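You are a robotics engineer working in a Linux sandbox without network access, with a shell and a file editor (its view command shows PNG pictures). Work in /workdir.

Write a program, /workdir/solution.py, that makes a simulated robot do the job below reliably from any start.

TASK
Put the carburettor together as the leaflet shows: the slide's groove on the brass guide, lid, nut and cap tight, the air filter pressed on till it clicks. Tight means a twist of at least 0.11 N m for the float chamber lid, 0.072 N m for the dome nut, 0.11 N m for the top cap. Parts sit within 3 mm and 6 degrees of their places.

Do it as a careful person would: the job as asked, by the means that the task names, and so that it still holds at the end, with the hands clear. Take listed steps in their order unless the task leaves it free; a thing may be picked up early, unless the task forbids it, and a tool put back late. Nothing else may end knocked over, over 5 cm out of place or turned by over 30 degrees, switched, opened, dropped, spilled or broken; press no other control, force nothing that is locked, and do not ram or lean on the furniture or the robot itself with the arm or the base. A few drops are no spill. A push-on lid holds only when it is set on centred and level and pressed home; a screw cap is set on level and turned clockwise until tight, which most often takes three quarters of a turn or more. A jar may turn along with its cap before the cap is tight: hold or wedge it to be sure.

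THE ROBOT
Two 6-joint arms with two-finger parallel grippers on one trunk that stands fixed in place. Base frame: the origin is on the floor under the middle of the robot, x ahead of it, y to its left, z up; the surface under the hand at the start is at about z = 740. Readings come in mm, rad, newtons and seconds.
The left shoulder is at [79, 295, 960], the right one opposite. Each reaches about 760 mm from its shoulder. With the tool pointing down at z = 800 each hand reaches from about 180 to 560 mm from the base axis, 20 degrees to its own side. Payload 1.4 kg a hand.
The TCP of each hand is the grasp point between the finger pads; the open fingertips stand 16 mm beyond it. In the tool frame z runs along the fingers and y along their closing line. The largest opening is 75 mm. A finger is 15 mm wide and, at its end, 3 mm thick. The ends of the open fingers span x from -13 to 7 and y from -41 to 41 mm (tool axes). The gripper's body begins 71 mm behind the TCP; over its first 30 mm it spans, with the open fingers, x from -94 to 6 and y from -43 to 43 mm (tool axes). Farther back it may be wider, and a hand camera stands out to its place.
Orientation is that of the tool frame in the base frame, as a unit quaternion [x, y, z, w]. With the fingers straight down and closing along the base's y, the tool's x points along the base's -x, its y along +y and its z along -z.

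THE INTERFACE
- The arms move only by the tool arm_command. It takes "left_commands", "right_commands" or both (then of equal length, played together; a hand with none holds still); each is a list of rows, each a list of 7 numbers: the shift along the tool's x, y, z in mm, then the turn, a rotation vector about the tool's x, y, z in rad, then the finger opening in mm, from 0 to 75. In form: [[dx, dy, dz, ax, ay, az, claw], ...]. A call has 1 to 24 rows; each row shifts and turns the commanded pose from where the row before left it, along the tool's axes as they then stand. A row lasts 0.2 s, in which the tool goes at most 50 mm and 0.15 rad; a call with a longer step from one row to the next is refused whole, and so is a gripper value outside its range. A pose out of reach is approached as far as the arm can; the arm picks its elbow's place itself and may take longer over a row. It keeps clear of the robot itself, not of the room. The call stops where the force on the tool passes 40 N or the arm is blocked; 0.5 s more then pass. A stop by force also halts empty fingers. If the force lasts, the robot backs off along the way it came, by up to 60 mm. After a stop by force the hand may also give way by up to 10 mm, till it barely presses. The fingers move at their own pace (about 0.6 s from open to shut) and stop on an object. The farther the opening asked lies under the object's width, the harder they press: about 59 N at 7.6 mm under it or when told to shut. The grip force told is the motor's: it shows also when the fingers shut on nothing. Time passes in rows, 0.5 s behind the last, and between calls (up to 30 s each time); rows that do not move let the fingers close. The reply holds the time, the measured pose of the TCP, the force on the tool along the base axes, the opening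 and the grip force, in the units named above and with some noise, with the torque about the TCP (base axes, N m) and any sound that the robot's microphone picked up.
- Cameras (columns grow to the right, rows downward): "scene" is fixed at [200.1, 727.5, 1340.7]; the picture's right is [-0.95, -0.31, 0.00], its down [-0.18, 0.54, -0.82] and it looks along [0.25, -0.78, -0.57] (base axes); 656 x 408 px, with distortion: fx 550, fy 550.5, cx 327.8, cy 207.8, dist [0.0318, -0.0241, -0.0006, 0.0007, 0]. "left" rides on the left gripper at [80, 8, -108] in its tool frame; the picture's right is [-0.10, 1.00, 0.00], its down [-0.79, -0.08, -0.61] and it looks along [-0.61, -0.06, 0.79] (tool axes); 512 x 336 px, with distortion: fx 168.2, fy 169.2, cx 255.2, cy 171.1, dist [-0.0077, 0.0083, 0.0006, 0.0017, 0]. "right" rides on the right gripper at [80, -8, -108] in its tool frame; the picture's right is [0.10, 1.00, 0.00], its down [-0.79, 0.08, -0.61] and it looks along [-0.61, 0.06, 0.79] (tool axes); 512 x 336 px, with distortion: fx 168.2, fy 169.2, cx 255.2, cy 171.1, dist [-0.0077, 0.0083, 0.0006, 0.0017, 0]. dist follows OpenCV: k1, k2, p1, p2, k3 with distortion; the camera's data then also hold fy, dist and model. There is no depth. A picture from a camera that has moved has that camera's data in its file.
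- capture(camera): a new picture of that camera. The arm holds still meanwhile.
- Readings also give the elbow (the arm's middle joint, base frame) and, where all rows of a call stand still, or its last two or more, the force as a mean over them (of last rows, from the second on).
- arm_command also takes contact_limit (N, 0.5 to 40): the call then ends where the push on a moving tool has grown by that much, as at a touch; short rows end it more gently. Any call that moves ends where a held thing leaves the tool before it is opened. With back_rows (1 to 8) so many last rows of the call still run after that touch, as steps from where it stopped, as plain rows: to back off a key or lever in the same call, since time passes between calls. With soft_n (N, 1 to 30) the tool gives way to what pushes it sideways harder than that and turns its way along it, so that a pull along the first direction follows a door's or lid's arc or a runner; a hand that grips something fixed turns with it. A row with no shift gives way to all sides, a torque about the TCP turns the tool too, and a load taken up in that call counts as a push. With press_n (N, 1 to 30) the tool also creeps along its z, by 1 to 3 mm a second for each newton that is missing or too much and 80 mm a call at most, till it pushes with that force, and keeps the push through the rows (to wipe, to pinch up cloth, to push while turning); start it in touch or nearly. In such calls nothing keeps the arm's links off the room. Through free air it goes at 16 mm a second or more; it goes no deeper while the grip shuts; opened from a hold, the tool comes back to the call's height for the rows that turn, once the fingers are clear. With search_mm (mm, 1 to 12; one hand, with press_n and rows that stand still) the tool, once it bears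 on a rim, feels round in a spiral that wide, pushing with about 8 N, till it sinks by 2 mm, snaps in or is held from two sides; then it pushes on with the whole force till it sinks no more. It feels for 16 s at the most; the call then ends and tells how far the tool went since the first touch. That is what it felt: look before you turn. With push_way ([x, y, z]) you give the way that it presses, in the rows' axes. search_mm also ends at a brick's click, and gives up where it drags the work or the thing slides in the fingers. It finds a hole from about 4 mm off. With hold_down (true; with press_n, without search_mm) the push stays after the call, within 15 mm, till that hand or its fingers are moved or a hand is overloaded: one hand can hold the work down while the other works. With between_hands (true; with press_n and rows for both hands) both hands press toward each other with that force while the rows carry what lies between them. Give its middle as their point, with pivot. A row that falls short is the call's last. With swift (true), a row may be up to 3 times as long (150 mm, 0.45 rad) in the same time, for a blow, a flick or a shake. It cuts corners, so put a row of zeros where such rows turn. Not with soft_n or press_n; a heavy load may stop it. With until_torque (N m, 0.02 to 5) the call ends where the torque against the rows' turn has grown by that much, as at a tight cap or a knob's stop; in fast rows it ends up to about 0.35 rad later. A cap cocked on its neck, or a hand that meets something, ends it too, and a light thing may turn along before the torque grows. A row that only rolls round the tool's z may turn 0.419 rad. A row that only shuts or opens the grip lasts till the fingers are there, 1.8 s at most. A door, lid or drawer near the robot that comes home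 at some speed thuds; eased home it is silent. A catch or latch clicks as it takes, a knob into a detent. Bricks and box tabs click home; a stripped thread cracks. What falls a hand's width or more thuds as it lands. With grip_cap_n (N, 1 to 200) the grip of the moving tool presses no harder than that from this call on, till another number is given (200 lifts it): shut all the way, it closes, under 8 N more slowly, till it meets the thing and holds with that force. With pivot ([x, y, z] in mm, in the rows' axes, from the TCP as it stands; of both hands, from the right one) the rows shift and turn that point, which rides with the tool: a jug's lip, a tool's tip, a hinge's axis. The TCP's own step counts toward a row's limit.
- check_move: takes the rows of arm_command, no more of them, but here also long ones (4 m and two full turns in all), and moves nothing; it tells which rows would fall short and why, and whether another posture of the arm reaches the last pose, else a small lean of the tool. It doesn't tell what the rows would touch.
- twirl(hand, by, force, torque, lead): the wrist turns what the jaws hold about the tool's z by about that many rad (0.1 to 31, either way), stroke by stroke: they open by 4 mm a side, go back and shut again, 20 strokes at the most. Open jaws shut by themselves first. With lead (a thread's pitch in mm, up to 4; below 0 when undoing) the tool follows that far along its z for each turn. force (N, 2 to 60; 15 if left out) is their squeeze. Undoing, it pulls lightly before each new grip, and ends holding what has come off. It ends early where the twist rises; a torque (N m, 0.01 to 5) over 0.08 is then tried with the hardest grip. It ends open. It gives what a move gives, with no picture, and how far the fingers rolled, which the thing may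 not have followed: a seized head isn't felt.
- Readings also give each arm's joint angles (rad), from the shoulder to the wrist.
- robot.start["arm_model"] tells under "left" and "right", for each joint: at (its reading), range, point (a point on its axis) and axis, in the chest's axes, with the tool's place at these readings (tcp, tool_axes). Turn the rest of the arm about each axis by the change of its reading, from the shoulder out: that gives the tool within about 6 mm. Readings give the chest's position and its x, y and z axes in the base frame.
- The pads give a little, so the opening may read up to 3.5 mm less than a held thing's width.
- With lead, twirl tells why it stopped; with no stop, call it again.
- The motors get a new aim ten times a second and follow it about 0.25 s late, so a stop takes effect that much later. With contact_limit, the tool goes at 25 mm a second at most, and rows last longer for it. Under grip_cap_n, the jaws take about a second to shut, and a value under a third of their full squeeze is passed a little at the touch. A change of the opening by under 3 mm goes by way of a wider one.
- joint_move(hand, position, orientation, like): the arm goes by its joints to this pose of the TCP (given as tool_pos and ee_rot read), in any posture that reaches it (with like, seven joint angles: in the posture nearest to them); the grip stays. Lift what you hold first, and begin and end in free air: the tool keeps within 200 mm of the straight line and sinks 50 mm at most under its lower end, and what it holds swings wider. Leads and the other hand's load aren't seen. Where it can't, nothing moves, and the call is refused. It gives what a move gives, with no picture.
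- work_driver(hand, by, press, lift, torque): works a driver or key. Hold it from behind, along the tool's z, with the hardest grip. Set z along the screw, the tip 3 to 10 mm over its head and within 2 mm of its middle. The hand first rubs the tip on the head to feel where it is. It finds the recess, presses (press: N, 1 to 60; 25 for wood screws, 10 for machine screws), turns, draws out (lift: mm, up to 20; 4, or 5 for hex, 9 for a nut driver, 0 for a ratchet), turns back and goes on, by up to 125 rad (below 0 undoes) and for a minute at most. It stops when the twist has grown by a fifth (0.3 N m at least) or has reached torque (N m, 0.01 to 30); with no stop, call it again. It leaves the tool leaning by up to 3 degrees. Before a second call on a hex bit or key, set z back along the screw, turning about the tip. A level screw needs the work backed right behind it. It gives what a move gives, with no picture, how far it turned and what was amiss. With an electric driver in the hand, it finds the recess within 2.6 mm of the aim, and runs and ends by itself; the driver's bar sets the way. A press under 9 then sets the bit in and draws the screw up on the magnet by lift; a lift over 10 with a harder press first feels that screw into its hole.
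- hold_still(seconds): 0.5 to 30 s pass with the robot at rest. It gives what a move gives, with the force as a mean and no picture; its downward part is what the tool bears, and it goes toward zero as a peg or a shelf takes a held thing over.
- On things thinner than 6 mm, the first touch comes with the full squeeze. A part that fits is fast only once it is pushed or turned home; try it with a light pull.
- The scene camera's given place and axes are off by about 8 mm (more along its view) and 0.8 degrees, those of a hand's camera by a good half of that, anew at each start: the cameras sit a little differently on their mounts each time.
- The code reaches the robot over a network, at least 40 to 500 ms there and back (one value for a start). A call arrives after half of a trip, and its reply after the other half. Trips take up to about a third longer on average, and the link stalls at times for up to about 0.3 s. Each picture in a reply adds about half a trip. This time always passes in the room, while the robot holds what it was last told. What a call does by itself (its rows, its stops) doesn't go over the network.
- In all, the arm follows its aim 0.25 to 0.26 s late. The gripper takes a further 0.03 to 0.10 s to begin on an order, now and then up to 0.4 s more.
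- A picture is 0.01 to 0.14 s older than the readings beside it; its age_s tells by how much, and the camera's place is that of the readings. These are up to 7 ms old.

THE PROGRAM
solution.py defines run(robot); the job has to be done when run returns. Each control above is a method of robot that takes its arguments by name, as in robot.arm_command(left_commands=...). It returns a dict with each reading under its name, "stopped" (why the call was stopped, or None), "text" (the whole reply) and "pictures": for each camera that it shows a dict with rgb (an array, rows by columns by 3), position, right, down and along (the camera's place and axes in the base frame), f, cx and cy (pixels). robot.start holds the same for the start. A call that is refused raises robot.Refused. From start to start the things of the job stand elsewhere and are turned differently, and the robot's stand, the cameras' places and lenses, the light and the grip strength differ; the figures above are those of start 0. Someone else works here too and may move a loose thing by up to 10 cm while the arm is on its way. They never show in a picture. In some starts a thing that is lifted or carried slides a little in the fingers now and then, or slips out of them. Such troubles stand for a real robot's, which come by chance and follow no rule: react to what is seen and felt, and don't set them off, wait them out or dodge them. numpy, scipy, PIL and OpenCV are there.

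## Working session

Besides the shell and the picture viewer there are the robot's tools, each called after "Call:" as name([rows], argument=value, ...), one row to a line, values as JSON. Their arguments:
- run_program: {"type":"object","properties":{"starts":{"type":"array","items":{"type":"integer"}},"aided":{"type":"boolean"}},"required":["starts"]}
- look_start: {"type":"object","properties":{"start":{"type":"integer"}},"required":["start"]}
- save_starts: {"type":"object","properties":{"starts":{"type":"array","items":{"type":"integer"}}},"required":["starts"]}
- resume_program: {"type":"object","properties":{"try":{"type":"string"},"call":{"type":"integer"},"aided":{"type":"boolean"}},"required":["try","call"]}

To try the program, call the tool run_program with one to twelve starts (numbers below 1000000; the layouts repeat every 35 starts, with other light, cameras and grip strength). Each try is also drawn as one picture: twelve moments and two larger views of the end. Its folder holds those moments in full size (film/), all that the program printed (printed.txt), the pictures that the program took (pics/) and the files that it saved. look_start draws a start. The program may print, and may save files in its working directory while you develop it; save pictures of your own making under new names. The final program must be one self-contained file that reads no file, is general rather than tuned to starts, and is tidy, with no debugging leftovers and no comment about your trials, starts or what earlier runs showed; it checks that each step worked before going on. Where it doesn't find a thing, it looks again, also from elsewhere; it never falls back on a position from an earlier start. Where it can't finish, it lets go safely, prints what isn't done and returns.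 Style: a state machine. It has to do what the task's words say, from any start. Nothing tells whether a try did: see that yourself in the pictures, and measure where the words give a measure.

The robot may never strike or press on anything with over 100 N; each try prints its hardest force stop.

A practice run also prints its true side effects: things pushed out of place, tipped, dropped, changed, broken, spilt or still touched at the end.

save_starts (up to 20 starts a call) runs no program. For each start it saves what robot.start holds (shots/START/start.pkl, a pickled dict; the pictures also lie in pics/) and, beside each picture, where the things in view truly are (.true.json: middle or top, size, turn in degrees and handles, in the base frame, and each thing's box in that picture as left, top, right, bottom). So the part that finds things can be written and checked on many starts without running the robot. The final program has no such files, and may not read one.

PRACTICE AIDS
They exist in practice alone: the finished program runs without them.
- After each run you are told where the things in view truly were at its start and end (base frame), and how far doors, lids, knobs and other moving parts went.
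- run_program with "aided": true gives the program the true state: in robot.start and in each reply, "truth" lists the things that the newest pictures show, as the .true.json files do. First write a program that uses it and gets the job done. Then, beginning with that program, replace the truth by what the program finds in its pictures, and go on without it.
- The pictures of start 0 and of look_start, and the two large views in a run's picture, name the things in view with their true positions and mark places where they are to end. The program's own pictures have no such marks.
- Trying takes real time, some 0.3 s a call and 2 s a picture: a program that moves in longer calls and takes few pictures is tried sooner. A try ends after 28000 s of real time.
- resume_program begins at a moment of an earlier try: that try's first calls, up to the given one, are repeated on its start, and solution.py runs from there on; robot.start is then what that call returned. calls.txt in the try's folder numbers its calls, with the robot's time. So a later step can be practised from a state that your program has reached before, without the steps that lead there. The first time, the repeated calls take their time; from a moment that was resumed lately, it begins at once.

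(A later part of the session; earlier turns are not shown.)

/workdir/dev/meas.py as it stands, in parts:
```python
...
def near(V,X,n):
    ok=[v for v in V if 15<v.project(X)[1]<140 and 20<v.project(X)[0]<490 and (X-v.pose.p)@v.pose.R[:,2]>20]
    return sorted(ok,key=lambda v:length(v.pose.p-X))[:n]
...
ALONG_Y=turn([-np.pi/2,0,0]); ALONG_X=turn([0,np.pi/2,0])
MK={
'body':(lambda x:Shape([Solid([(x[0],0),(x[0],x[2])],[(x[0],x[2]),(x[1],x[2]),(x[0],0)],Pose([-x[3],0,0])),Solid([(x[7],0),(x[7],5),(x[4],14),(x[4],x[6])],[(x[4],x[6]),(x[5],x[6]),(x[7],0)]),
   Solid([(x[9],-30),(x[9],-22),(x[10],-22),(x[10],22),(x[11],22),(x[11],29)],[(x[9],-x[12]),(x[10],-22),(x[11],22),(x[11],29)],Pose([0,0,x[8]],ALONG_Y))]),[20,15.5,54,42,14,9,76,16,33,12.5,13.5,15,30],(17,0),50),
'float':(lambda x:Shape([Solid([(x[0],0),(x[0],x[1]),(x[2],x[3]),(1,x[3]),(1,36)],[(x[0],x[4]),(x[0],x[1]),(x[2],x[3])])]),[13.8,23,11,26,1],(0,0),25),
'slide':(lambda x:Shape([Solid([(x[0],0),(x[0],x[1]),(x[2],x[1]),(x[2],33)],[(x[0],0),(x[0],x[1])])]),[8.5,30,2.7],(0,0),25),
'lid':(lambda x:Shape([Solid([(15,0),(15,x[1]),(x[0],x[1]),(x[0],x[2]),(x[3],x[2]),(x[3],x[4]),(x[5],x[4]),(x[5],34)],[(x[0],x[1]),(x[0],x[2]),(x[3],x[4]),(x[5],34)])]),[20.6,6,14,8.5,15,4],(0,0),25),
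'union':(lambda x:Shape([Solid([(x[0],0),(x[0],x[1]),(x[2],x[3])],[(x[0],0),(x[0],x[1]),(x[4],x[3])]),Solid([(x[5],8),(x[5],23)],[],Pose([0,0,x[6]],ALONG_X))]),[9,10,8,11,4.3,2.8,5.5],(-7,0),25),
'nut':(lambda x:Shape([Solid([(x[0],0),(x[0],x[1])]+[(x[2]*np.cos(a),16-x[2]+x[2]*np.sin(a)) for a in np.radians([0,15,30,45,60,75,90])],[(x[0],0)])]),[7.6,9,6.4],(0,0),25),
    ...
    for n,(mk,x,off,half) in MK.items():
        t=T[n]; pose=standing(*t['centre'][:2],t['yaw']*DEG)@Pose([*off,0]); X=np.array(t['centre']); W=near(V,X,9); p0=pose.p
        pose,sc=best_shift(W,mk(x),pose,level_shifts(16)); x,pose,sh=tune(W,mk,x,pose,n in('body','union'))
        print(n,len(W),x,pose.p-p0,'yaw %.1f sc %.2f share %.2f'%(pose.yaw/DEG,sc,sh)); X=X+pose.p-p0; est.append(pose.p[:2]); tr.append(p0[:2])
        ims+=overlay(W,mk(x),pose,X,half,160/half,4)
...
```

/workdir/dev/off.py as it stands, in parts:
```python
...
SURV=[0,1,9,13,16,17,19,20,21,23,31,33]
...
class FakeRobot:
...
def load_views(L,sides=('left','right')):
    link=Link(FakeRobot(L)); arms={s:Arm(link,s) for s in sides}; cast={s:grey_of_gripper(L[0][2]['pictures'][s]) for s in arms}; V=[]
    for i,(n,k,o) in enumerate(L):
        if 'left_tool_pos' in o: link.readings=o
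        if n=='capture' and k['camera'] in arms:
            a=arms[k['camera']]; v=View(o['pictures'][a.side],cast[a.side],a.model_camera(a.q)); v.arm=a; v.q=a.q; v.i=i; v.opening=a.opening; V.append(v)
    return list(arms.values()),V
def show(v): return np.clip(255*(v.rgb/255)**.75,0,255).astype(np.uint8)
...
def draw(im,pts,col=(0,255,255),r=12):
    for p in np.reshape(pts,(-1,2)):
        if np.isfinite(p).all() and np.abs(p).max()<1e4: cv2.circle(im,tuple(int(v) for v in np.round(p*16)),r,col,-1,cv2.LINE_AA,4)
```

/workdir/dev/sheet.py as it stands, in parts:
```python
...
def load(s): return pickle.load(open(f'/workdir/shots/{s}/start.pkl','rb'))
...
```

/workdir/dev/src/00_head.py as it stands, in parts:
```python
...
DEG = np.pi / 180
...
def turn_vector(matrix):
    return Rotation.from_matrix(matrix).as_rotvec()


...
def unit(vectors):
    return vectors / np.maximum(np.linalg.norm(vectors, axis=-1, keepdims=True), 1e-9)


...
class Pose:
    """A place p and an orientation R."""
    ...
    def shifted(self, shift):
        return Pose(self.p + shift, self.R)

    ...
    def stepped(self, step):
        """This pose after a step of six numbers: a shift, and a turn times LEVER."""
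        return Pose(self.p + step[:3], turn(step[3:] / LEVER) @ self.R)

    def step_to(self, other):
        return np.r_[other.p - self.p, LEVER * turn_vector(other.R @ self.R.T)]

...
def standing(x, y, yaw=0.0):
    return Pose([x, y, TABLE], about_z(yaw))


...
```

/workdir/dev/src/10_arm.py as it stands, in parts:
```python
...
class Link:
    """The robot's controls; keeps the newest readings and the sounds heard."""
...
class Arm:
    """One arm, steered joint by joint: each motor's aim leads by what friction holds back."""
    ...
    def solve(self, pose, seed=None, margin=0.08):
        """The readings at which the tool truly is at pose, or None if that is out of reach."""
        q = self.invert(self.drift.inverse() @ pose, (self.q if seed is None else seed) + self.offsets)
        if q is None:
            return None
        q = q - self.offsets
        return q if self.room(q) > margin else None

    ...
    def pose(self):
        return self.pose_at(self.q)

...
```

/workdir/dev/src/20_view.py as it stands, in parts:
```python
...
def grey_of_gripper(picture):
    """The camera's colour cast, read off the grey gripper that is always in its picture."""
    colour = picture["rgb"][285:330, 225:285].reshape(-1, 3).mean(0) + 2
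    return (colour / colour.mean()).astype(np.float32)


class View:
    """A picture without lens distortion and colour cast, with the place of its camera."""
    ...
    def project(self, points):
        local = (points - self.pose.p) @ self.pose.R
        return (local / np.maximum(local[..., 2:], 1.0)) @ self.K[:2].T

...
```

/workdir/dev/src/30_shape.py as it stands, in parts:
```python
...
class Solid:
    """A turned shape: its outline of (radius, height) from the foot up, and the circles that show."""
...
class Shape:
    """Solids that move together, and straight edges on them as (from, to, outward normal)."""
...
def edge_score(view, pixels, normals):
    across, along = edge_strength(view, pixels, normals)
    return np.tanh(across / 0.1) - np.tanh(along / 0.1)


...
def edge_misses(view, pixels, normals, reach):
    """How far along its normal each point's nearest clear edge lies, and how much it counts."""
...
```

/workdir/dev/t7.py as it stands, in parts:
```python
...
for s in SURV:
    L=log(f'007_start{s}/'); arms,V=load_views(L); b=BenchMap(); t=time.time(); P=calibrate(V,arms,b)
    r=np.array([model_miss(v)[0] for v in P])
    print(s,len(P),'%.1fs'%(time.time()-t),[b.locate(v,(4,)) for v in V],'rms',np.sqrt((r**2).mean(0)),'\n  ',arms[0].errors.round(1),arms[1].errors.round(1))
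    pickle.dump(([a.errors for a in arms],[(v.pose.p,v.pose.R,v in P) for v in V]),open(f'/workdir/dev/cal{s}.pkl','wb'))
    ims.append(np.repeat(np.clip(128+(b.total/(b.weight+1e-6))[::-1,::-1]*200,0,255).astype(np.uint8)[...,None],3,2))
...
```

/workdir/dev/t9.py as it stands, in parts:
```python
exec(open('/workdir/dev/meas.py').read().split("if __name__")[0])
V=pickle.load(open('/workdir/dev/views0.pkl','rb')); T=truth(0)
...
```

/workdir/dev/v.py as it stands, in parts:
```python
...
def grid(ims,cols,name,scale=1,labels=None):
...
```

View /workdir/view/a.png

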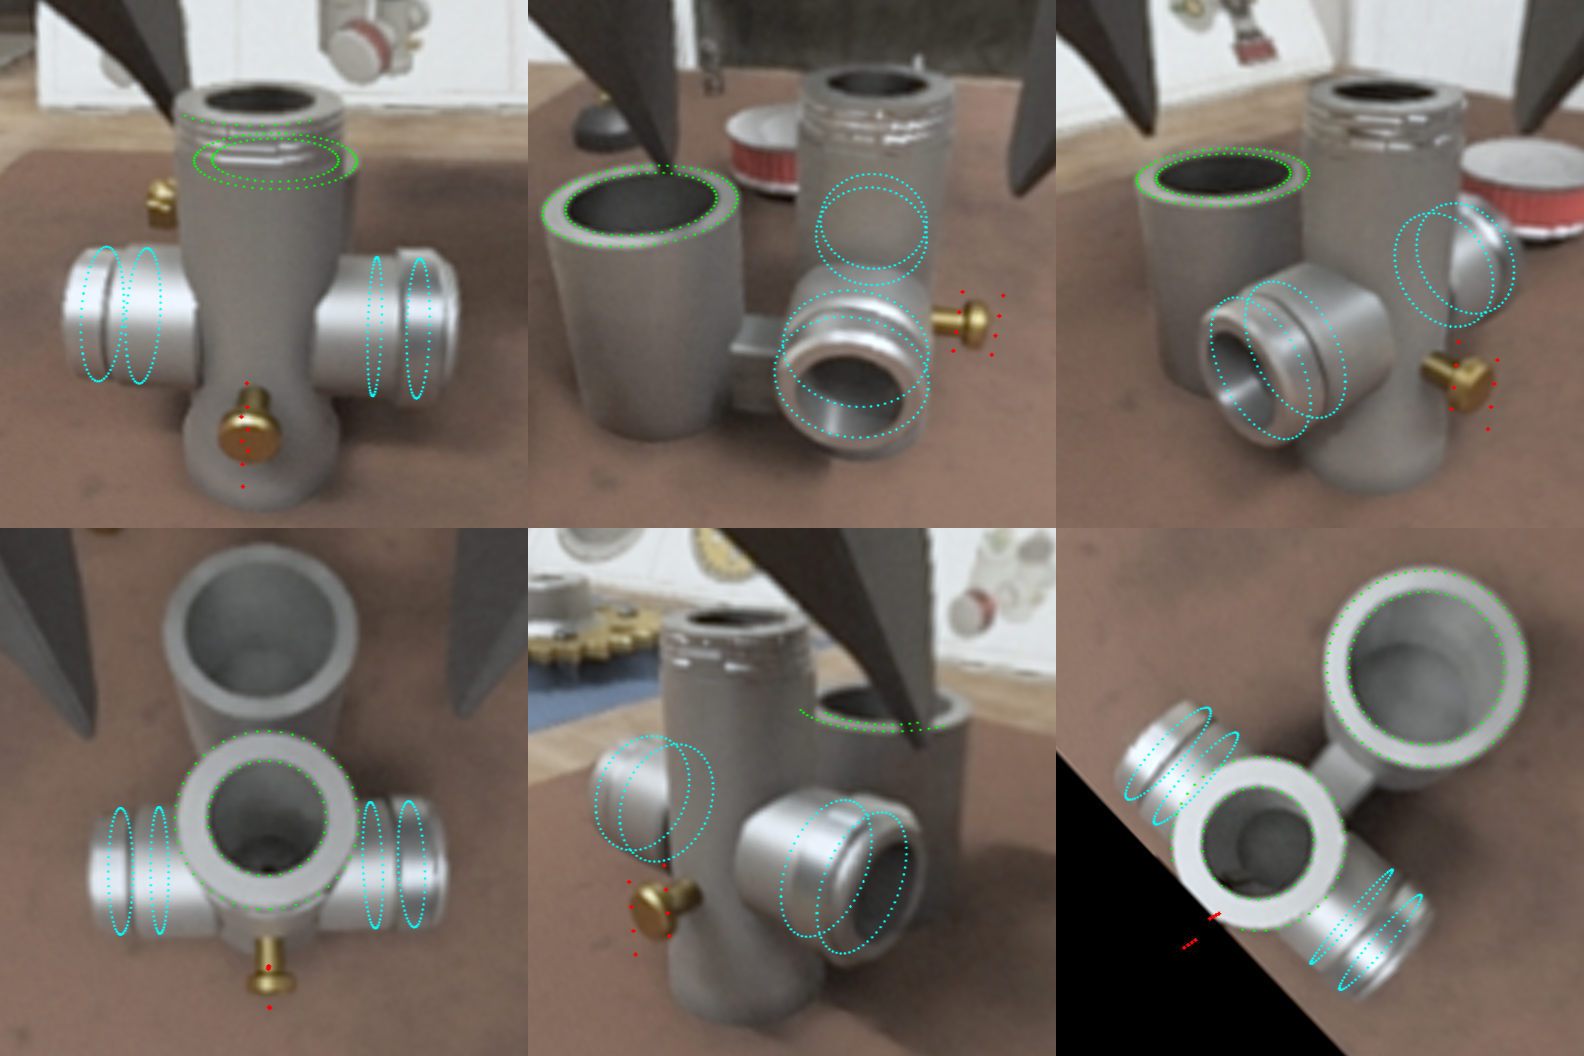

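```bash
cd /workdir && python - <<'E'
s=open('dev/meas.py').read()
a=s.index("'body':(lambda"); b=s.index("'float':(lambda")
s=s[:a]+"""'body':(lambda x:Shape([Solid([(x[13],0),(x[0],x[2])],[(x[0],x[2]),(x[1],x[2]),(x[13],0)],Pose([-x[3],0,0])),Solid([(x[7],0),(x[7],5),(x[4],14),(x[4],x[6])],[(x[4],x[6]),(x[5],x[6]),(x[7],0)]),
   Solid([(x[9]-1,-x[12]),(x[9],1-x[12]),(x[9],-x[14]),(x[10],-x[14]),(x[10],x[15]),(x[11],x[15]),(x[11],x[16]-2),(x[11]-2,x[16])],[(x[17],-x[12]),(x[9]-1,-x[12]),(x[10],-x[14]),(x[11],x[15]),(x[18],x[16]),(x[11]-2,x[16])],Pose([0,0,x[8]],ALONG_Y)),
   Solid([(2,12),(2,20),(4.3,20),(4.3,x[19])],[(4.3,x[19])],Pose([0,0,x[20]],ALONG_X))]),[20,15.4,50,46,13.6,8.9,76,16,34,12.5,13.4,14.7,36,19.5,28,27,36,8.5,8.5,24,29],(3.5,1.5),50),
"""+s[b:]
s=s.replace("Solid([(x[5],8),(x[5],23)],[],Pose([0,0,x[6]],ALONG_X))]),[9,10,8,11,4.3,2.8,5.5],(-7,0),25)","Solid([(x[5],-x[7]),(x[5],-8)],[(x[5],-x[7])],Pose([0,0,x[6]],ALONG_X))]),[9,10,8,11,4.3,2.8,5.5,23],(7,0),25)")
s=s.replace("t=T[n]; pose=standing(*t['centre'][:2],t['yaw']*DEG)@Pose([*off,0]);","t=T[n]; pose=standing(*t['centre'][:2],t['yaw']*DEG)@Pose([*off,0]) if n!='body' else pickle.load(open('/workdir/dev/bodyP.pkl','rb'));").replace("p0=pose.p\n","p0=pose.p if n!='body' else standing(*t['centre'][:2],t['yaw']*DEG)([21,0,0])\n").replace("X=X+pose.p-p0","X=X+(pose.p-p0)*(n!='body')").replace("W=near(V,X,9)","W=near(V,X,14)")
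open('dev/meas.py','w').write(s)
E
python dev/meas.py
```

```text
body 14 [19.85 15.42 50.09 46.4  13.73  8.88 76.28 16.16 33.76 12.48 13.34 14.23 34.15 19.5  27.3  25.68 34.43  8.81  9.15 24.72 28.83] [17.48 -1.61  0.  ] yaw 179.2 sc 0.44 share 0.59
float 14 [13.81 22.56 11.05 26.25  2.92] [15.16 -8.02  0.  ] yaw 13.0 sc 0.41 share 0.65
slide 14 [ 8.61 29.91  3.1 ] [13.97 -6.34  0.  ] yaw 119.0 sc 0.48 share 0.49
lid 10 [21.21  5.21 13.65  9.49 14.76  3.84] [14.77 -5.52  0.  ] yaw 159.0 sc 0.47 share 0.66
union 10 [ 8.88  9.93  8.21 10.76  3.89  2.74  6.01 23.26] [15.99 -4.77  0.  ] yaw 157.3 sc 0.49 share 0.70
nut 14 [7.48 9.   6.35] [17.97 -6.89  0.  ] yaw 75.0 sc 0.22 share 0.48
cap 13 [16.74  9.62 13.35  9.33 20.06] [16.6  -8.52  0.  ] yaw -26.0 sc 0.52 share 0.76
filter 14 [25.05  9.58 24.16 26.1 ] [16.1  -7.13  0.  ] yaw -180.0 sc 0.57 share 0.80
spring 13 [6.] [ 16.   -10.17   0.  ] yaw -169.0 sc 0.37 share 0.54
scale 1.0128748653980901 -0.009180925859983839 [ 0.64+3.71j  0.22-0.36j  0.04+0.09j  0.21-0.54j  0.11-1.j   -0.79-1.13j -0.42+0.02j -0.1 +0.05j  0.09-0.83j]
```

View /workdir/view/a.png

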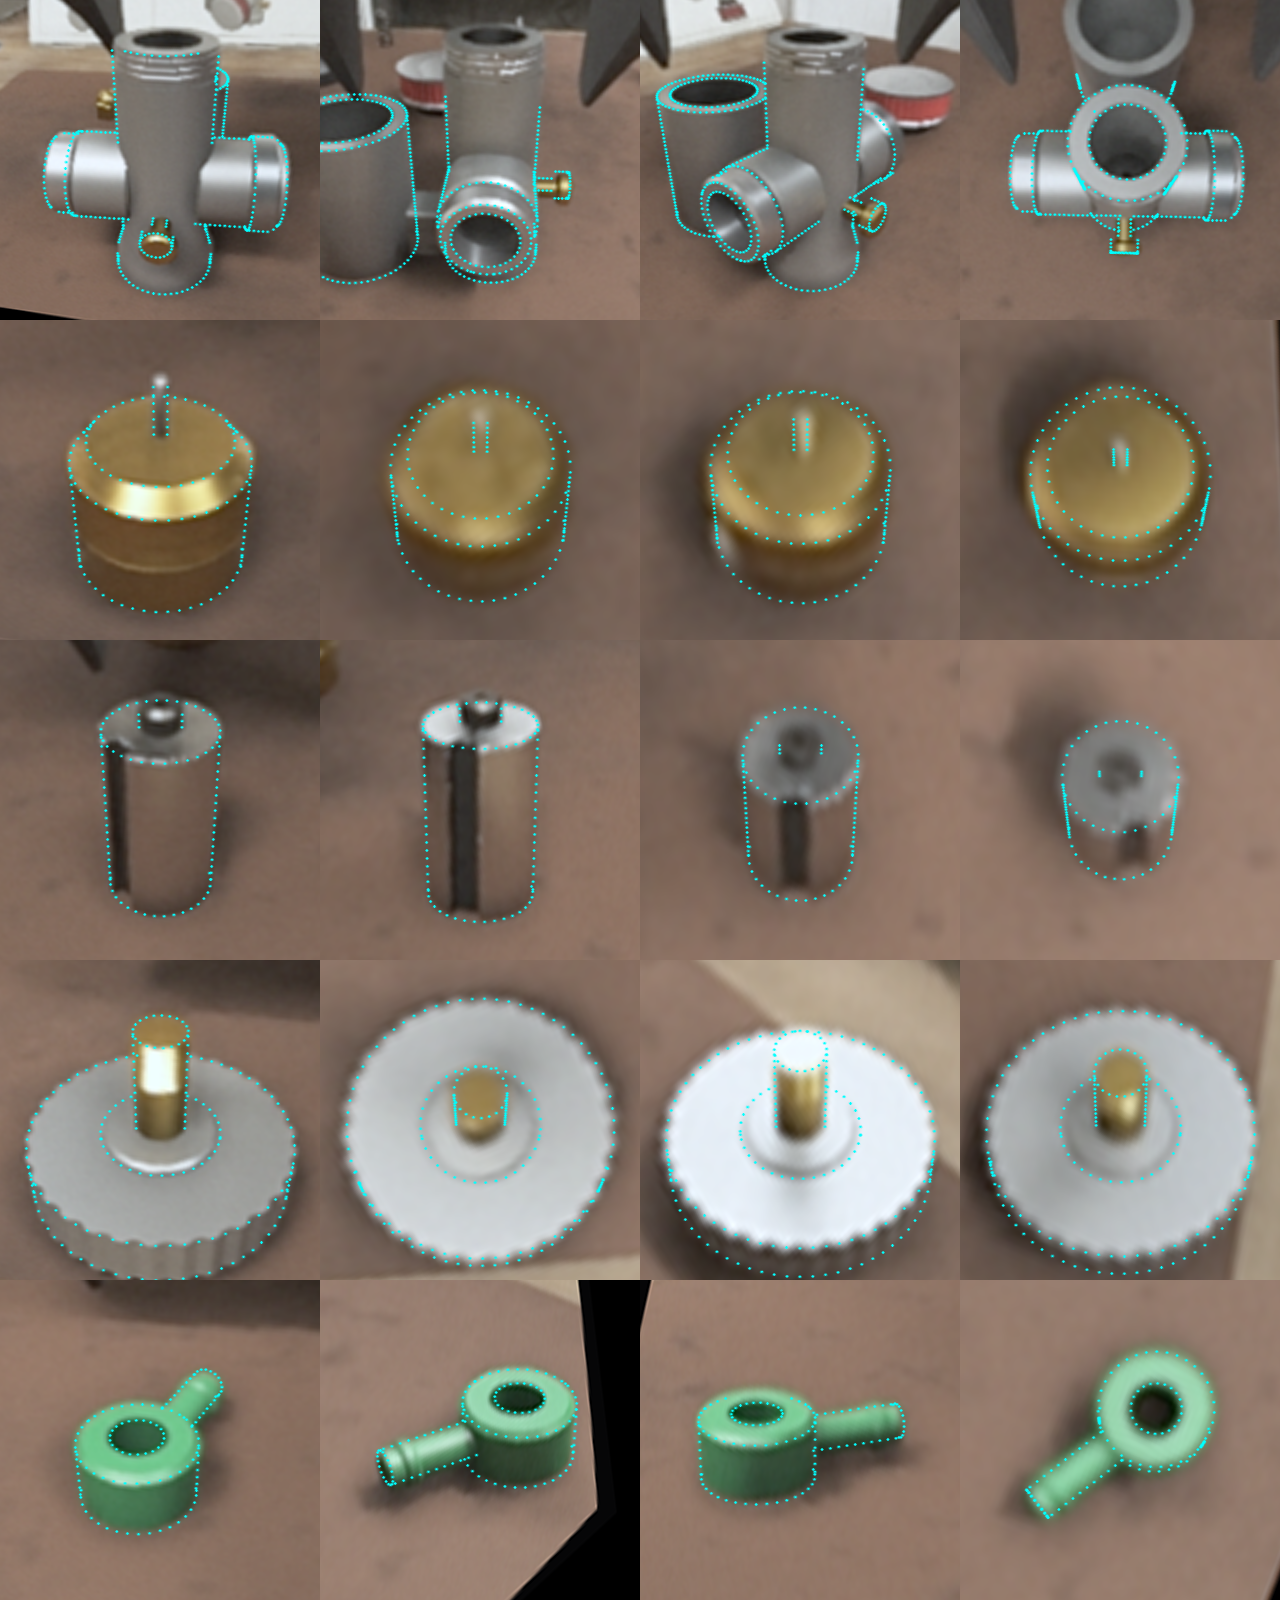

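```bash
cd /workdir && cat > dev/t9.py <<'E'
exec(open('/workdir/dev/meas.py').read().split("if __name__")[0])
L=log('006_start0/'); arms,V=load_views(L,('left',))
W=[v for v in V if 82<=v.i<=93]; print([(v.i,v.opening) for v in W])
print(arms[0].given_mount.p,arms[0].given_mount.R)
ims=[]
for v in W[:6]:
    im=cv2.resize(show(v)[100:336,96:416],None,fx=2.5,fy=2.5,interpolation=cv2.INTER_CUBIC)
    v.pose=v.arm.given_mount
    for s in(-1,1):
        draw(im,(v.project(np.array([[0,s*v.opening/2,0],[0,s*v.opening/2,16],[7,s*v.opening/2,16],[-7,s*v.opening/2,16],[-13,s*v.opening/2,16]]))-[96,100]+.5)*2.5-.5,r=30)
    ims.append(im)
grid(ims,2,'a')
E
python dev/t9.py
```

```text
[(84, 74.9), (86, 50.2), (88, 30.0), (90, 14.8), (92, 0.0)]
[  79.82    8.12 -107.05] [[-0.1  -0.79 -0.61]
 [ 1.   -0.08 -0.06]
 [-0.   -0.61  0.79]]
```

View /workdir/view/a.png

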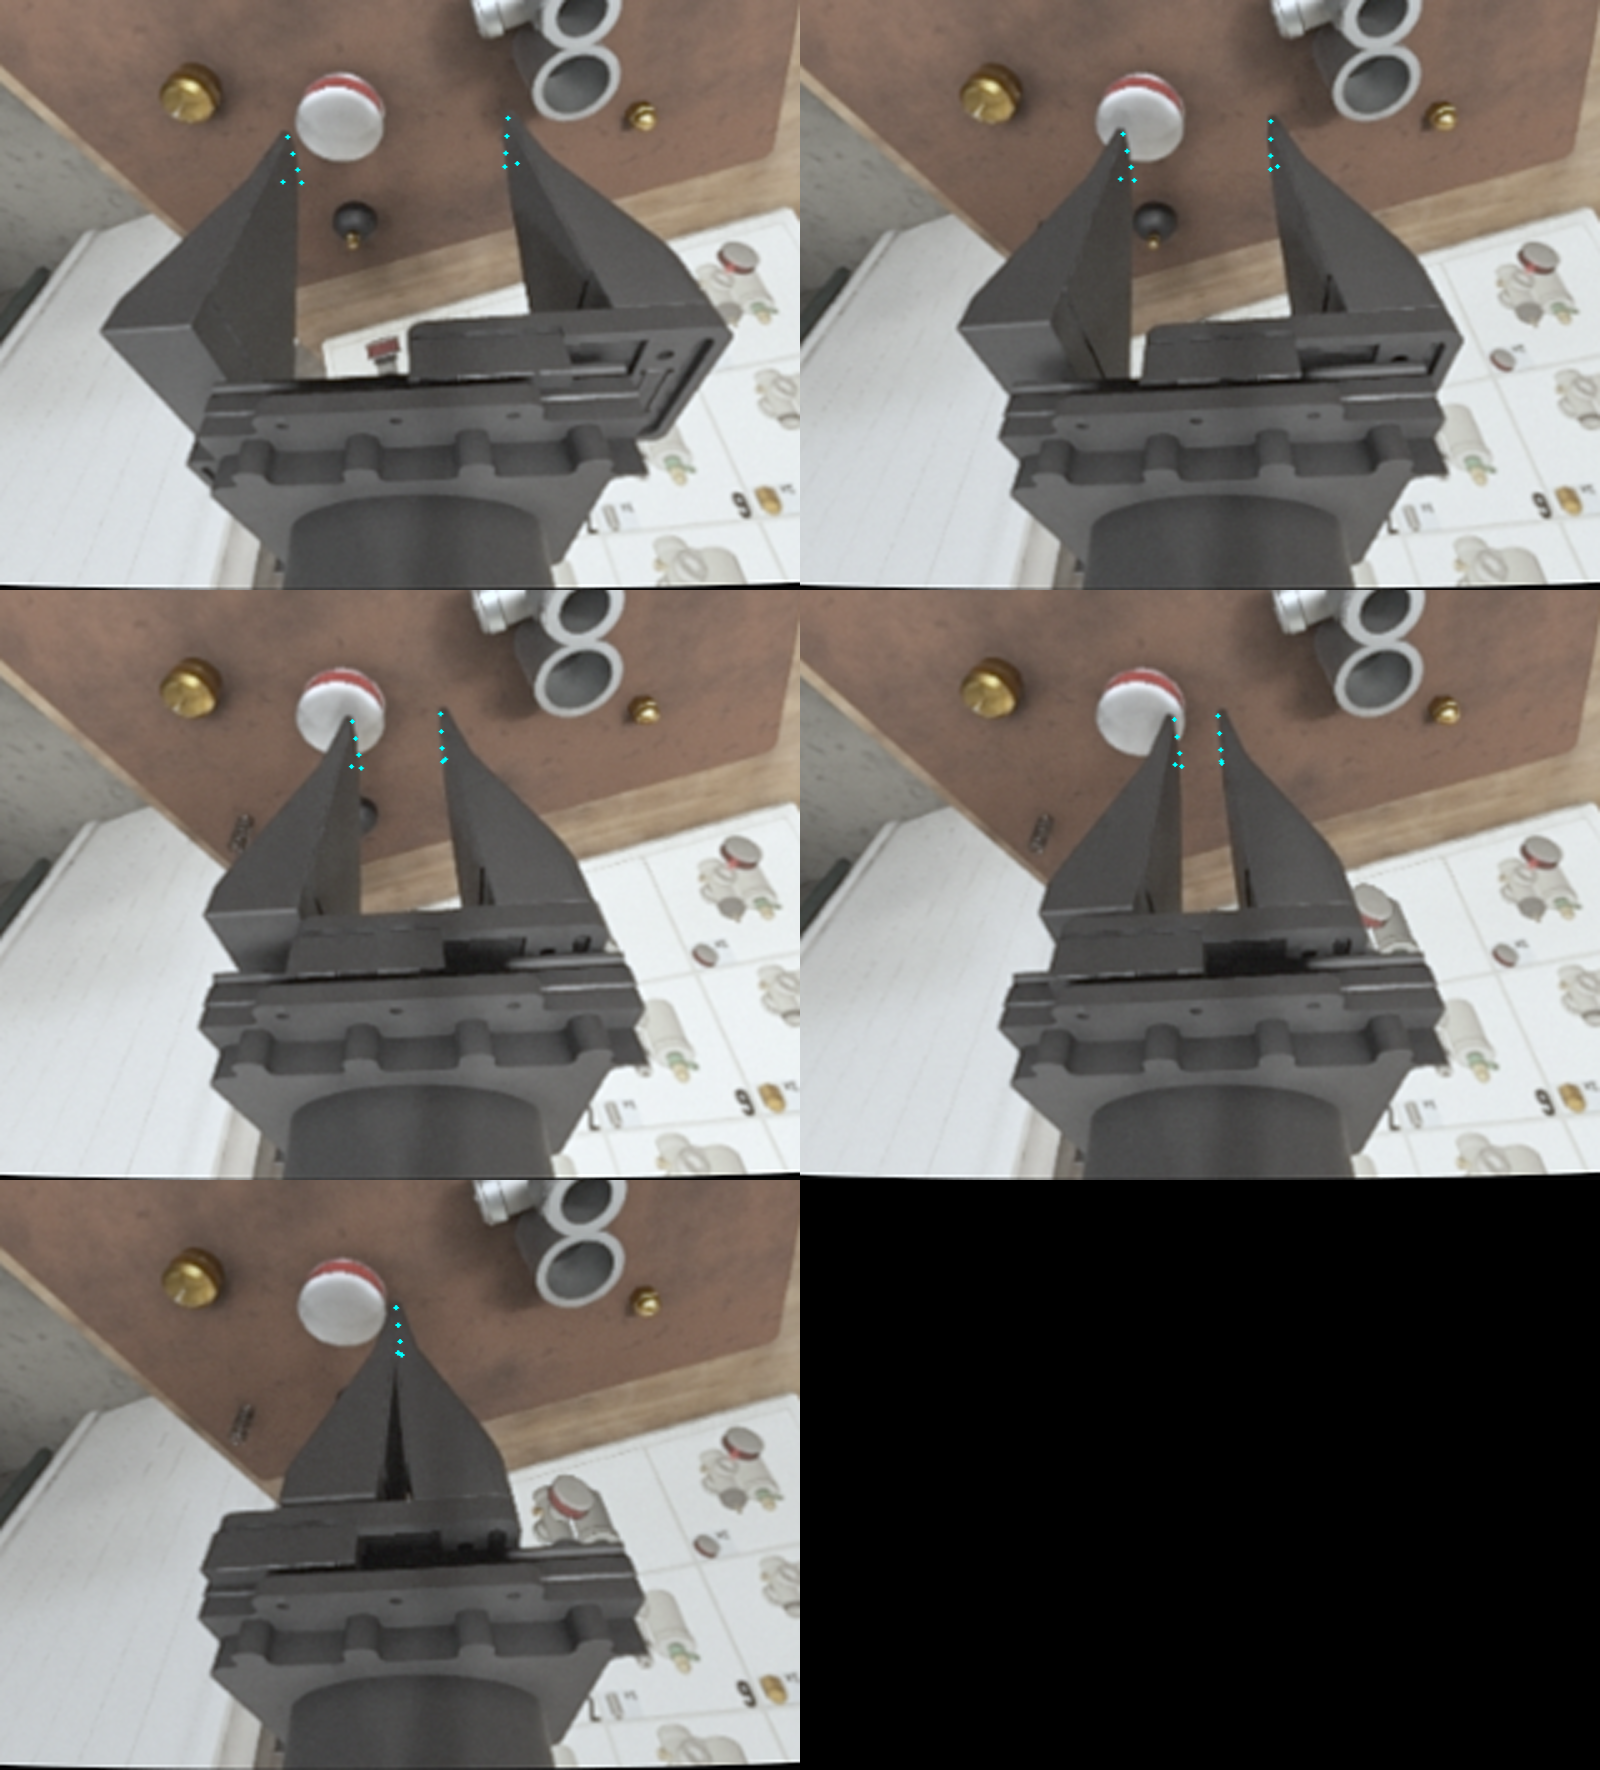

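```bash
cd /workdir && cat > dev/t9.py <<'E'
exec(open('/workdir/dev/meas.py').read().split("if __name__")[0])
L=log('006_start0/'); arms,V=load_views(L,('left',))
W=[v for v in V if 82<=v.i<=93]
M=arms[0].given_mount
def tri(obs):
    def f(X):
        r=[]
        for k,s,u in obs:
            v=W[k]; v.pose=M; r+=list(v.project(np.array([X[0],s*(X[1]+v.opening/2),X[2]]))-((np.array(u)+.5)/2.5-.5+[96,100]))
        return r
    o=least_squares(f,[0,5,-20]); return o.x,np.abs(o.fun).max()
print('kink',tri([(0,-1,(122,300)),(1,-1,(177,298)),(2,-1,(222,295)),(3,-1,(255,292)),(4,-1,(287,290))]))
print('corner',tri([(0,-1,(102,330)),(1,-1,(159,328)),(2,-1,(204,324)),(3,-1,(240,322))]))
print('ridge',tri([(0,-1,(192,327)),(1,-1,(251,323)),(2,-1,(300,320)),(3,-1,(335,318))]))
print('rkink',tri([(0,1,(665,240)),(1,1,(612,252)),(2,1,(573,262)),(3,1,(538,268)),(4,1,(503,275))]))
print('tip',tri([(0,-1,(288,131)),(1,-1,(322,128)),(2,-1,(350,125)),(0,1,(508,115)),(1,1,(472,117)),(2,1,(443,118))]))
ims=[]
for s in range(0,35,3):
    S=pickle.load(open(f'/workdir/shots/{s}/start.pkl','rb'))
    link=Link(FakeRobot([(0,0,S)]))
    for side in('left','right'):
        a=Arm(link,side); p=S['pictures'][side]; print(s,side,a.given_mount.p,turn_vector(a.given_mount.R),p['f'],p['cx'],p['cy'],p['rgb'].shape)
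        v=View(p,grey_of_gripper(p),a.given_mount)
        im=cv2.resize(show(v)[125:215,176:336],None,fx=2.5,fy=2.5,interpolation=cv2.INTER_CUBIC)
        draw(im,(v.project(np.array([[7,37.5,16],[7,-37.5,16]]))-[176,125]+.5)*2.5-.5,r=30); ims.append(im)
grid(ims,4,'a')
E
python dev/t9.py
```

```text
kink (array([  7.72,  23.06, -49.59]), np.float64(0.43536997787722953))
corner (array([  6.34,  24.9 , -55.92]), np.float64(0.3717944458650777))
ridge (array([  7.17,   4.37, -56.86]), np.float64(0.3884271355721012))
rkink (array([  0.22,  25.88, -39.99]), np.float64(5.4121783789366305))
tip (array([ 5.37,  1.4 , 21.98]), np.float64(0.8857508512707))
0 left [  79.82    8.12 -107.05] [-0.5  -0.55  1.6 ] 168.2 255.2 171.1 (336, 512, 3)
0 right [  78.98   -7.85 -107.03] [-0.53 -0.48  1.42] 168.2 255.2 171.1 (336, 512, 3)
3 left [  80.16    7.58 -106.99] [-0.5  -0.55  1.6 ] 168.2 255.2 171.1 (336, 512, 3)
3 right [  80.48   -7.07 -107.27] [-0.54 -0.48  1.41] 168.2 255.2 171.1 (336, 512, 3)
6 left [  79.94    7.75 -107.21] [-0.5  -0.55  1.6 ] 168.2 255.2 171.1 (336, 512, 3)
6 right [  79.1    -7.7  -105.23] [-0.53 -0.48  1.42] 168.2 255.2 171.1 (336, 512, 3)
9 left [  79.48    7.76 -107.21] [-0.5  -0.55  1.6 ] 168.2 255.2 171.1 (336, 512, 3)
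9 right [  79.21   -8.5  -107.23] [-0.53 -0.48  1.42] 168.2 255.2 171.1 (336, 512, 3)
12 left [  80.05    8.05 -107.21] [-0.5  -0.55  1.6 ] 168.2 255.2 171.1 (336, 512, 3)
12 right [  79.78   -7.09 -107.33] [-0.53 -0.48  1.41] 168.2 255.2 171.1 (336, 512, 3)
15 left [  80.11    7.8  -106.92] [-0.5  -0.55  1.6 ] 168.2 255.2 171.1 (336, 512, 3)
15 right [  80.21   -6.98 -107.23] [-0.53 -0.48  1.42] 168.2 255.2 171.1 (336, 512, 3)
18 left [  79.97    7.71 -107.3 ] [-0.5  -0.55  1.6 ] 168.2 255.2 171.1 (336, 512, 3)
18 right [  78.74   -7.15 -105.15] [-0.53 -0.48  1.42] 168.2 255.2 171.1 (336, 512, 3)
21 left [  80.24    7.48 -107.28] [-0.5  -0.55  1.6 ] 168.2 255.2 171.1 (336, 512, 3)
21 right [  80.18   -7.12 -107.42] [-0.53 -0.48  1.42] 168.2 255.2 171.1 (336, 512, 3)
24 left [  79.71    7.73 -107.12] [-0.5  -0.55  1.6 ] 168.2 255.2 171.1 (336, 512, 3)
24 right [  79.92   -9.02 -107.36] [-0.53 -0.49  1.42] 168.2 255.2 171.1 (336, 512, 3)
27 left [  79.91    7.79 -107.05] [-0.5  -0.55  1.6 ] 168.2 255.2 171.1 (336, 512, 3)
27 right [  79.87   -7.24 -107.09] [-0.53 -0.48  1.41] 168.2 255.2 171.1 (336, 512, 3)
30 left [  80.06    7.75 -107.21] [-0.5  -0.55  1.6 ] 168.2 255.2 171.1 (336, 512, 3)
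30 right [  80.83   -7.57 -107.29] [-0.53 -0.48  1.42] 168.2 255.2 171.1 (336, 512, 3)
33 left [  79.54    7.95 -106.79] [-0.5  -0.55  1.6 ] 168.2 255.2 171.1 (336, 512, 3)
33 right [  79.46   -8.72 -107.3 ] [-0.53 -0.48  1.42] 168.2 255.2 171.1 (336, 512, 3)
```

View /workdir/view/a.png

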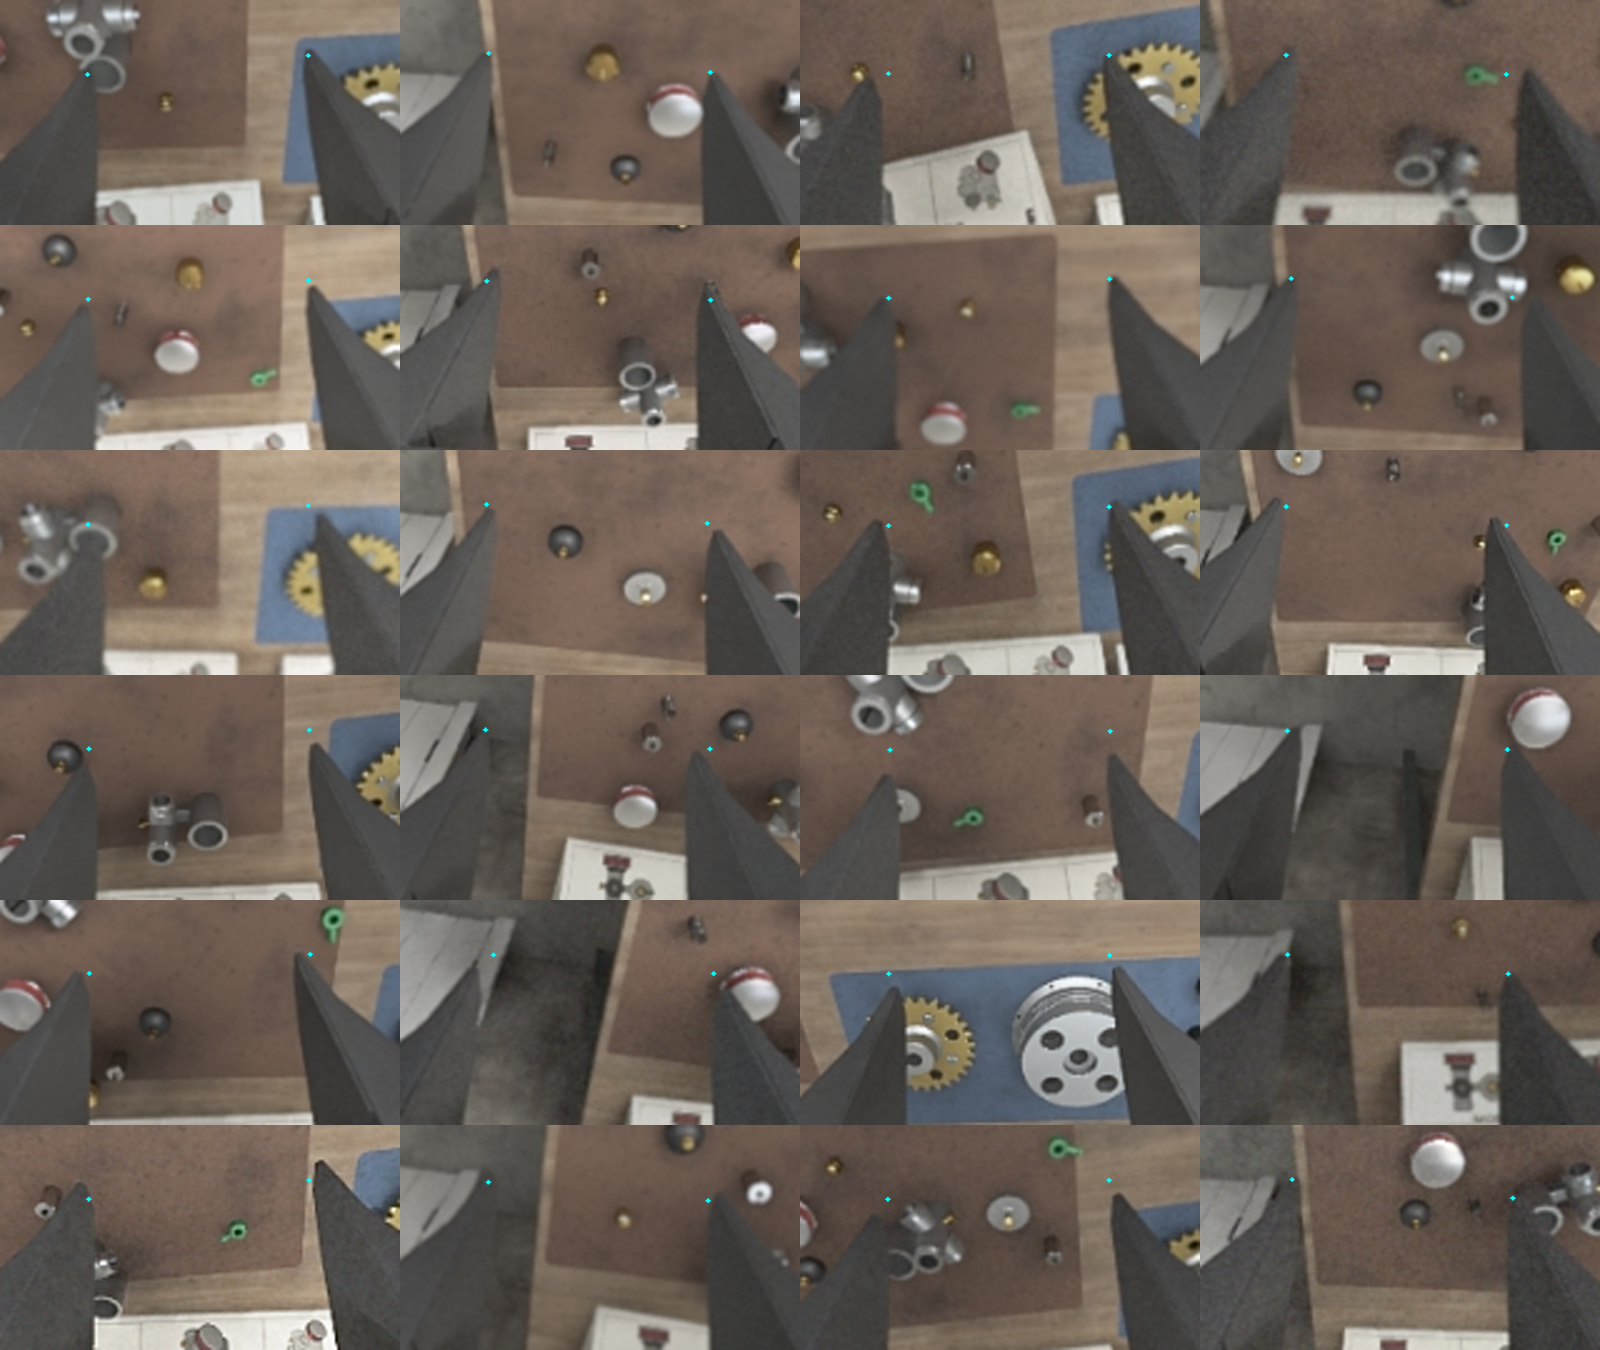

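```bash
cd /workdir && cat > dev/fing.py <<'E'
exec(open('/workdir/dev/meas.py').read().split("if __name__")[0])
def NOM(a):
    return Pose([80,8*np.sign(a.base[1]),-108],a.given_mount.R)
groups=[]
for s in range(35):
    S=pickle.load(open(f'/workdir/shots/{s}/start.pkl','rb')); link=Link(FakeRobot([(0,0,S)]))
    for side in('left','right'):
        a=Arm(link,side); p=S['pictures'][side]; v=View(p,grey_of_gripper(p),NOM(a)); v.opening=a.opening; groups.append([NOM(a),NOM(a),[v],s,side])
L=log('006_start0/'); arms,V=load_views(L,('left',)); groups[0][2]+=[v for v in V if 82<=v.i<=90]
for s in SURV:
    arms,V=load_views(log(f'007_start{s}/'))
    for k in(0,1): groups[2*s+k][2]+=[v for v in V if v.arm is arms[k]]
def segs(x):
    return [((x[0],x[1],14),(x[2],x[3],3)),((x[4],x[5],-1),(x[6],x[7],-44)),((-12,x[8],x[9]),(-50,x[10],x[11]))]
def pts(x,op):
    P=[];Tn=[]
    for a,b in segs(x):
        a,b=np.array(a,float),np.array(b,float); n={14:7,-1:24}.get(a[2],20)
        for s in(-1,1):
            p=np.linspace(a,b,n); p[:,1]=s*(p[:,1]+op/2); P.append(p); Tn.append(np.tile(unit(p[-1]-p[0]),(n,1)))
    return np.vstack(P),np.vstack(Tn)
def proj(v,M,P,Tn):
    v.pose=M; px=v.project(P); al=unit(v.project(P+.2*Tn)-px); return px,np.c_[-al[:,1],al[:,0]]
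x=np.array([7,3,7,6,7,7,7.5,21,0,12,2,-22.])
sh=np.array([[a,b,c] for a in np.arange(-9,9.1,1) for b in np.arange(-9,9.1,1) for c in np.arange(-9,9.1,1.)])
def coarse(g):
    tot=0
    for v in g[2][:3]:
        P,Tn=pts(x,v.opening); px,nr=proj(v,g[0],P,Tn); tot=tot+edge_score(v,v.project(P-sh[:,None]),nr).sum(1)
    g[1]=g[0].shifted(sh[(tot-0.02*(sh**2).sum(1)).argmax()])
SP=np.array([3,3,3,1,1,1.])
def step(reach,G):
    global x
    H=np.diag(1/np.array([2,2,2,2,2,2,2,2,2,8,4,20.])**2);b=np.zeros(12);keep=[];res=[]
    for g in G:
        A=[];B=[];C=[]
        for v in g[2]:
            P,Tn=pts(x,v.opening); px,nr=proj(v,g[1],P,Tn); m,w=edge_misses(v,px,nr,reach); w=np.sqrt(w/(1+(m/(.3*reach))**2))/.5/np.sqrt(len(g[2])); res.append(m[w>.3])
            Jx=np.stack([((v.project(pts(x+1e-3*e,v.opening)[0])-px)*nr).sum(1)/1e-3 for e in np.eye(12)],1)
            Jm=np.stack([((proj(v,g[1].stepped(1e-3*e),P,Tn)[0]-px)*nr).sum(1)/1e-3 for e in np.eye(6)],1)
            A.append(Jx*w[:,None]);B.append(Jm*w[:,None]);C.append(m*w)
        A=np.vstack(A+[np.zeros((6,12))]);B=np.vstack(B+[np.diag(1/SP)]);C=np.concatenate(C+[-g[0].step_to(g[1])/SP])
        Bi=np.linalg.pinv(B); Q=A-B@(Bi@A); H+=Q.T@Q; b+=Q.T@C; keep.append((Bi,A,C))
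    d=np.linalg.solve(H,b); x=x+d
    for g,(Bi,A,C) in zip(G,keep): g[1]=g[1].stepped(Bi@(C-A@d))
    print(reach,x,np.median(np.abs(np.concatenate(res))))
for r in(6,5,4,3,2): step(r,groups[:1])
for rep in range(2):
    for g in groups: coarse(g)
    for r in(2,2,1.5,1,1): step(r,groups)
E=np.array([g[0].step_to(g[1]) for g in groups]); print(E.mean(0),E.std(0))
for s in SURV:
    c=pickle.load(open(f'dev/cal{s}.pkl','rb')); print(s,E[2*s],E[2*s+1], c[0][0][6:9] if not isinstance(c,dict) else c.keys(), c[0][1][6:9] if not isinstance(c,dict) else '')
ims=[]
for g in groups[::6]:
    v=g[2][0]; im=cv2.resize(show(v)[125:235,156:356],None,fx=2.6,fy=2.6,interpolation=cv2.INTER_CUBIC)
    draw(im,(proj(v,g[1],*pts(x,v.opening))[0]-[156,125]+.5)*2.6-.5,r=14); ims.append(im)
grid(ims,3,'a')
E
time python dev/fing.py
```

```text
6 [  7.44   3.48   7.14   5.58   6.63   5.93   7.02  22.61  -0.21   8.82   2.76 -24.99] 0.7475302703323767
5 [  7.38   3.55   7.24   5.58   6.8    5.62   6.7   23.08  -0.21   8.81   2.71 -29.09] 0.24909088038530555
4 [  7.32   3.59   7.24   5.57   6.85   5.54   6.64  23.13  -0.17   9.31   2.64 -30.5 ] 0.185620673112481
3 [  7.27   3.6    7.24   5.56   6.85   5.49   6.63  23.15  -0.17   9.43   2.67 -30.33] 0.1773543123450323
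2 [  7.21   3.63   7.26   5.54   6.85   5.44   6.63  23.17  -0.17   9.41   2.67 -30.25] 0.17389907840692725
2 [  6.81   2.76   6.84   4.68   6.62   3.36   6.62  20.73  -0.2    5.83   2.64 -34.64] 0.4482237219334686
2 [  7.     2.52   6.98   4.54   7.31   2.63   6.69  20.57  -0.2    5.83   2.48 -35.72] 0.21522536595428032
1.5 [  7.36   2.19   7.12   4.43   7.69   2.18   6.89  20.35  -0.26   5.39   2.37 -36.54] 0.2002882980187442
1 [  7.47   2.08   7.5    4.09   8.02   1.72   7.14  20.09  -0.38   4.51   2.24 -37.48] 0.18804508355759197
1 [  7.62   1.95   7.92   3.76   8.29   1.37   7.33  19.88  -0.49   3.71   2.14 -38.26] 0.18405893890081448
2 [  7.93   1.73   7.73   3.94   8.64   1.03   7.27  19.92  -0.51   3.18   2.34 -37.67] 0.5333623960098277
2 [  7.83   1.83   7.74   3.96   8.73   1.1    7.09  20.13  -0.47   3.83   2.29 -37.55] 0.21720655260127872
1.5 [  7.83   1.8    7.88   3.83   8.71   1.07   7.16  20.07  -0.5    3.74   2.25 -37.74] 0.19897055120237617
1 [  8.12   1.51   8.14   3.59   8.88   0.76   7.49  19.69  -0.63   2.89   2.11 -38.61] 0.18756449703110398
1 [  8.43   1.25   8.29   3.45   9.09   0.46   7.86  19.27  -0.76   2.02   1.98 -39.53] 0.18950330240827262
[-0.04  0.37  0.02 -0.27 -0.    0.11] [3.35 2.4  5.02 0.65 0.42 0.35]
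0 [-0.39  0.12 -4.48 -0.3  -0.13  0.1 ] [-0.37 -0.08 -1.12  0.03 -0.27 -0.06] [-0.43 -0.29 -9.5 ] [ 0.62  0.21 -5.91]
1 [ 5.    2.34 -4.5  -0.8  -0.09  0.24] [-1.1   3.11  4.44 -0.01  0.5  -0.18] [ 6.11  1.52 -7.5 ] [-0.42  3.02  1.19]
9 [-1.24 -0.29 -0.33 -0.09  0.05  0.17] [-5.51 -3.47  6.66 -0.15 -0.09  0.47] [-0.22 -0.63 -4.54] [-5.01 -2.82  2.44]
13 [-1.32 -0.39  2.96 -0.01  0.45 -0.05] [ 2.6   1.15 -2.6   0.36  0.14 -0.43] [-0.05 -0.88  0.13] [ 3.55  2.06 -4.7 ]
16 [ 0.32  2.99  8.98 -0.14  0.74 -0.38] [-3.08  3.25  6.2  -0.57  0.66  0.04] [-0.26  3.01  2.65] [-3.44  2.98  1.22]
17 [-3.11  2.77 -2.2   0.36 -0.2  -0.29] [ 4.53 -0.62 -8.31  0.13  0.44 -0.11] [-2.8   3.37 -5.96] [  4.61   0.63 -12.75]
19 [ 2.87  3.89 -1.43  1.23  0.34 -0.76] [ 3.04  2.47 -5.65 -1.13 -0.34  0.11] [ 4.09  4.54 -4.16] [ 4.39  2.88 -8.46]
20 [-1.14 -1.22  0.13 -1.14 -0.23  0.55] [-1.32  2.62  1.51 -0.92  0.14  0.05] [-0.76 -1.79 -3.49] [-0.82  2.53 -3.06]
21 [ 6.52 -0.12  2.74 -0.74  0.73  0.41] [ 1.54 -1.85 -7.75 -0.53  0.76  0.53] [ 7.14 -0.55 -0.44] [  1.09  -2.62 -11.88]
23 [-2.23 -1.68  1.1   0.48 -0.02 -0.08] [  3.85  -0.21 -10.35  -0.54  -0.16   0.14] [-0.95 -1.85 -0.9 ] [  6.02   0.42 -12.69]
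31 [-0.28 -3.71 -0.54  0.06 -0.43  0.46] [ 0.57  1.55  1.6  -0.25  0.24 -0.05] [ 0.43 -4.25 -4.39] [ 2.21  1.42 -3.53]
33 [-0.65  0.52  8.64 -0.13 -0.06  0.15] [ 0.39 -2.53 -4.09 -0.4   0.01  0.34] [0.11 0.21 5.42] [ 1.49 -1.54 -6.98]
real	0m26.111s
user	0m23.866s
sys	0m4.008s
```

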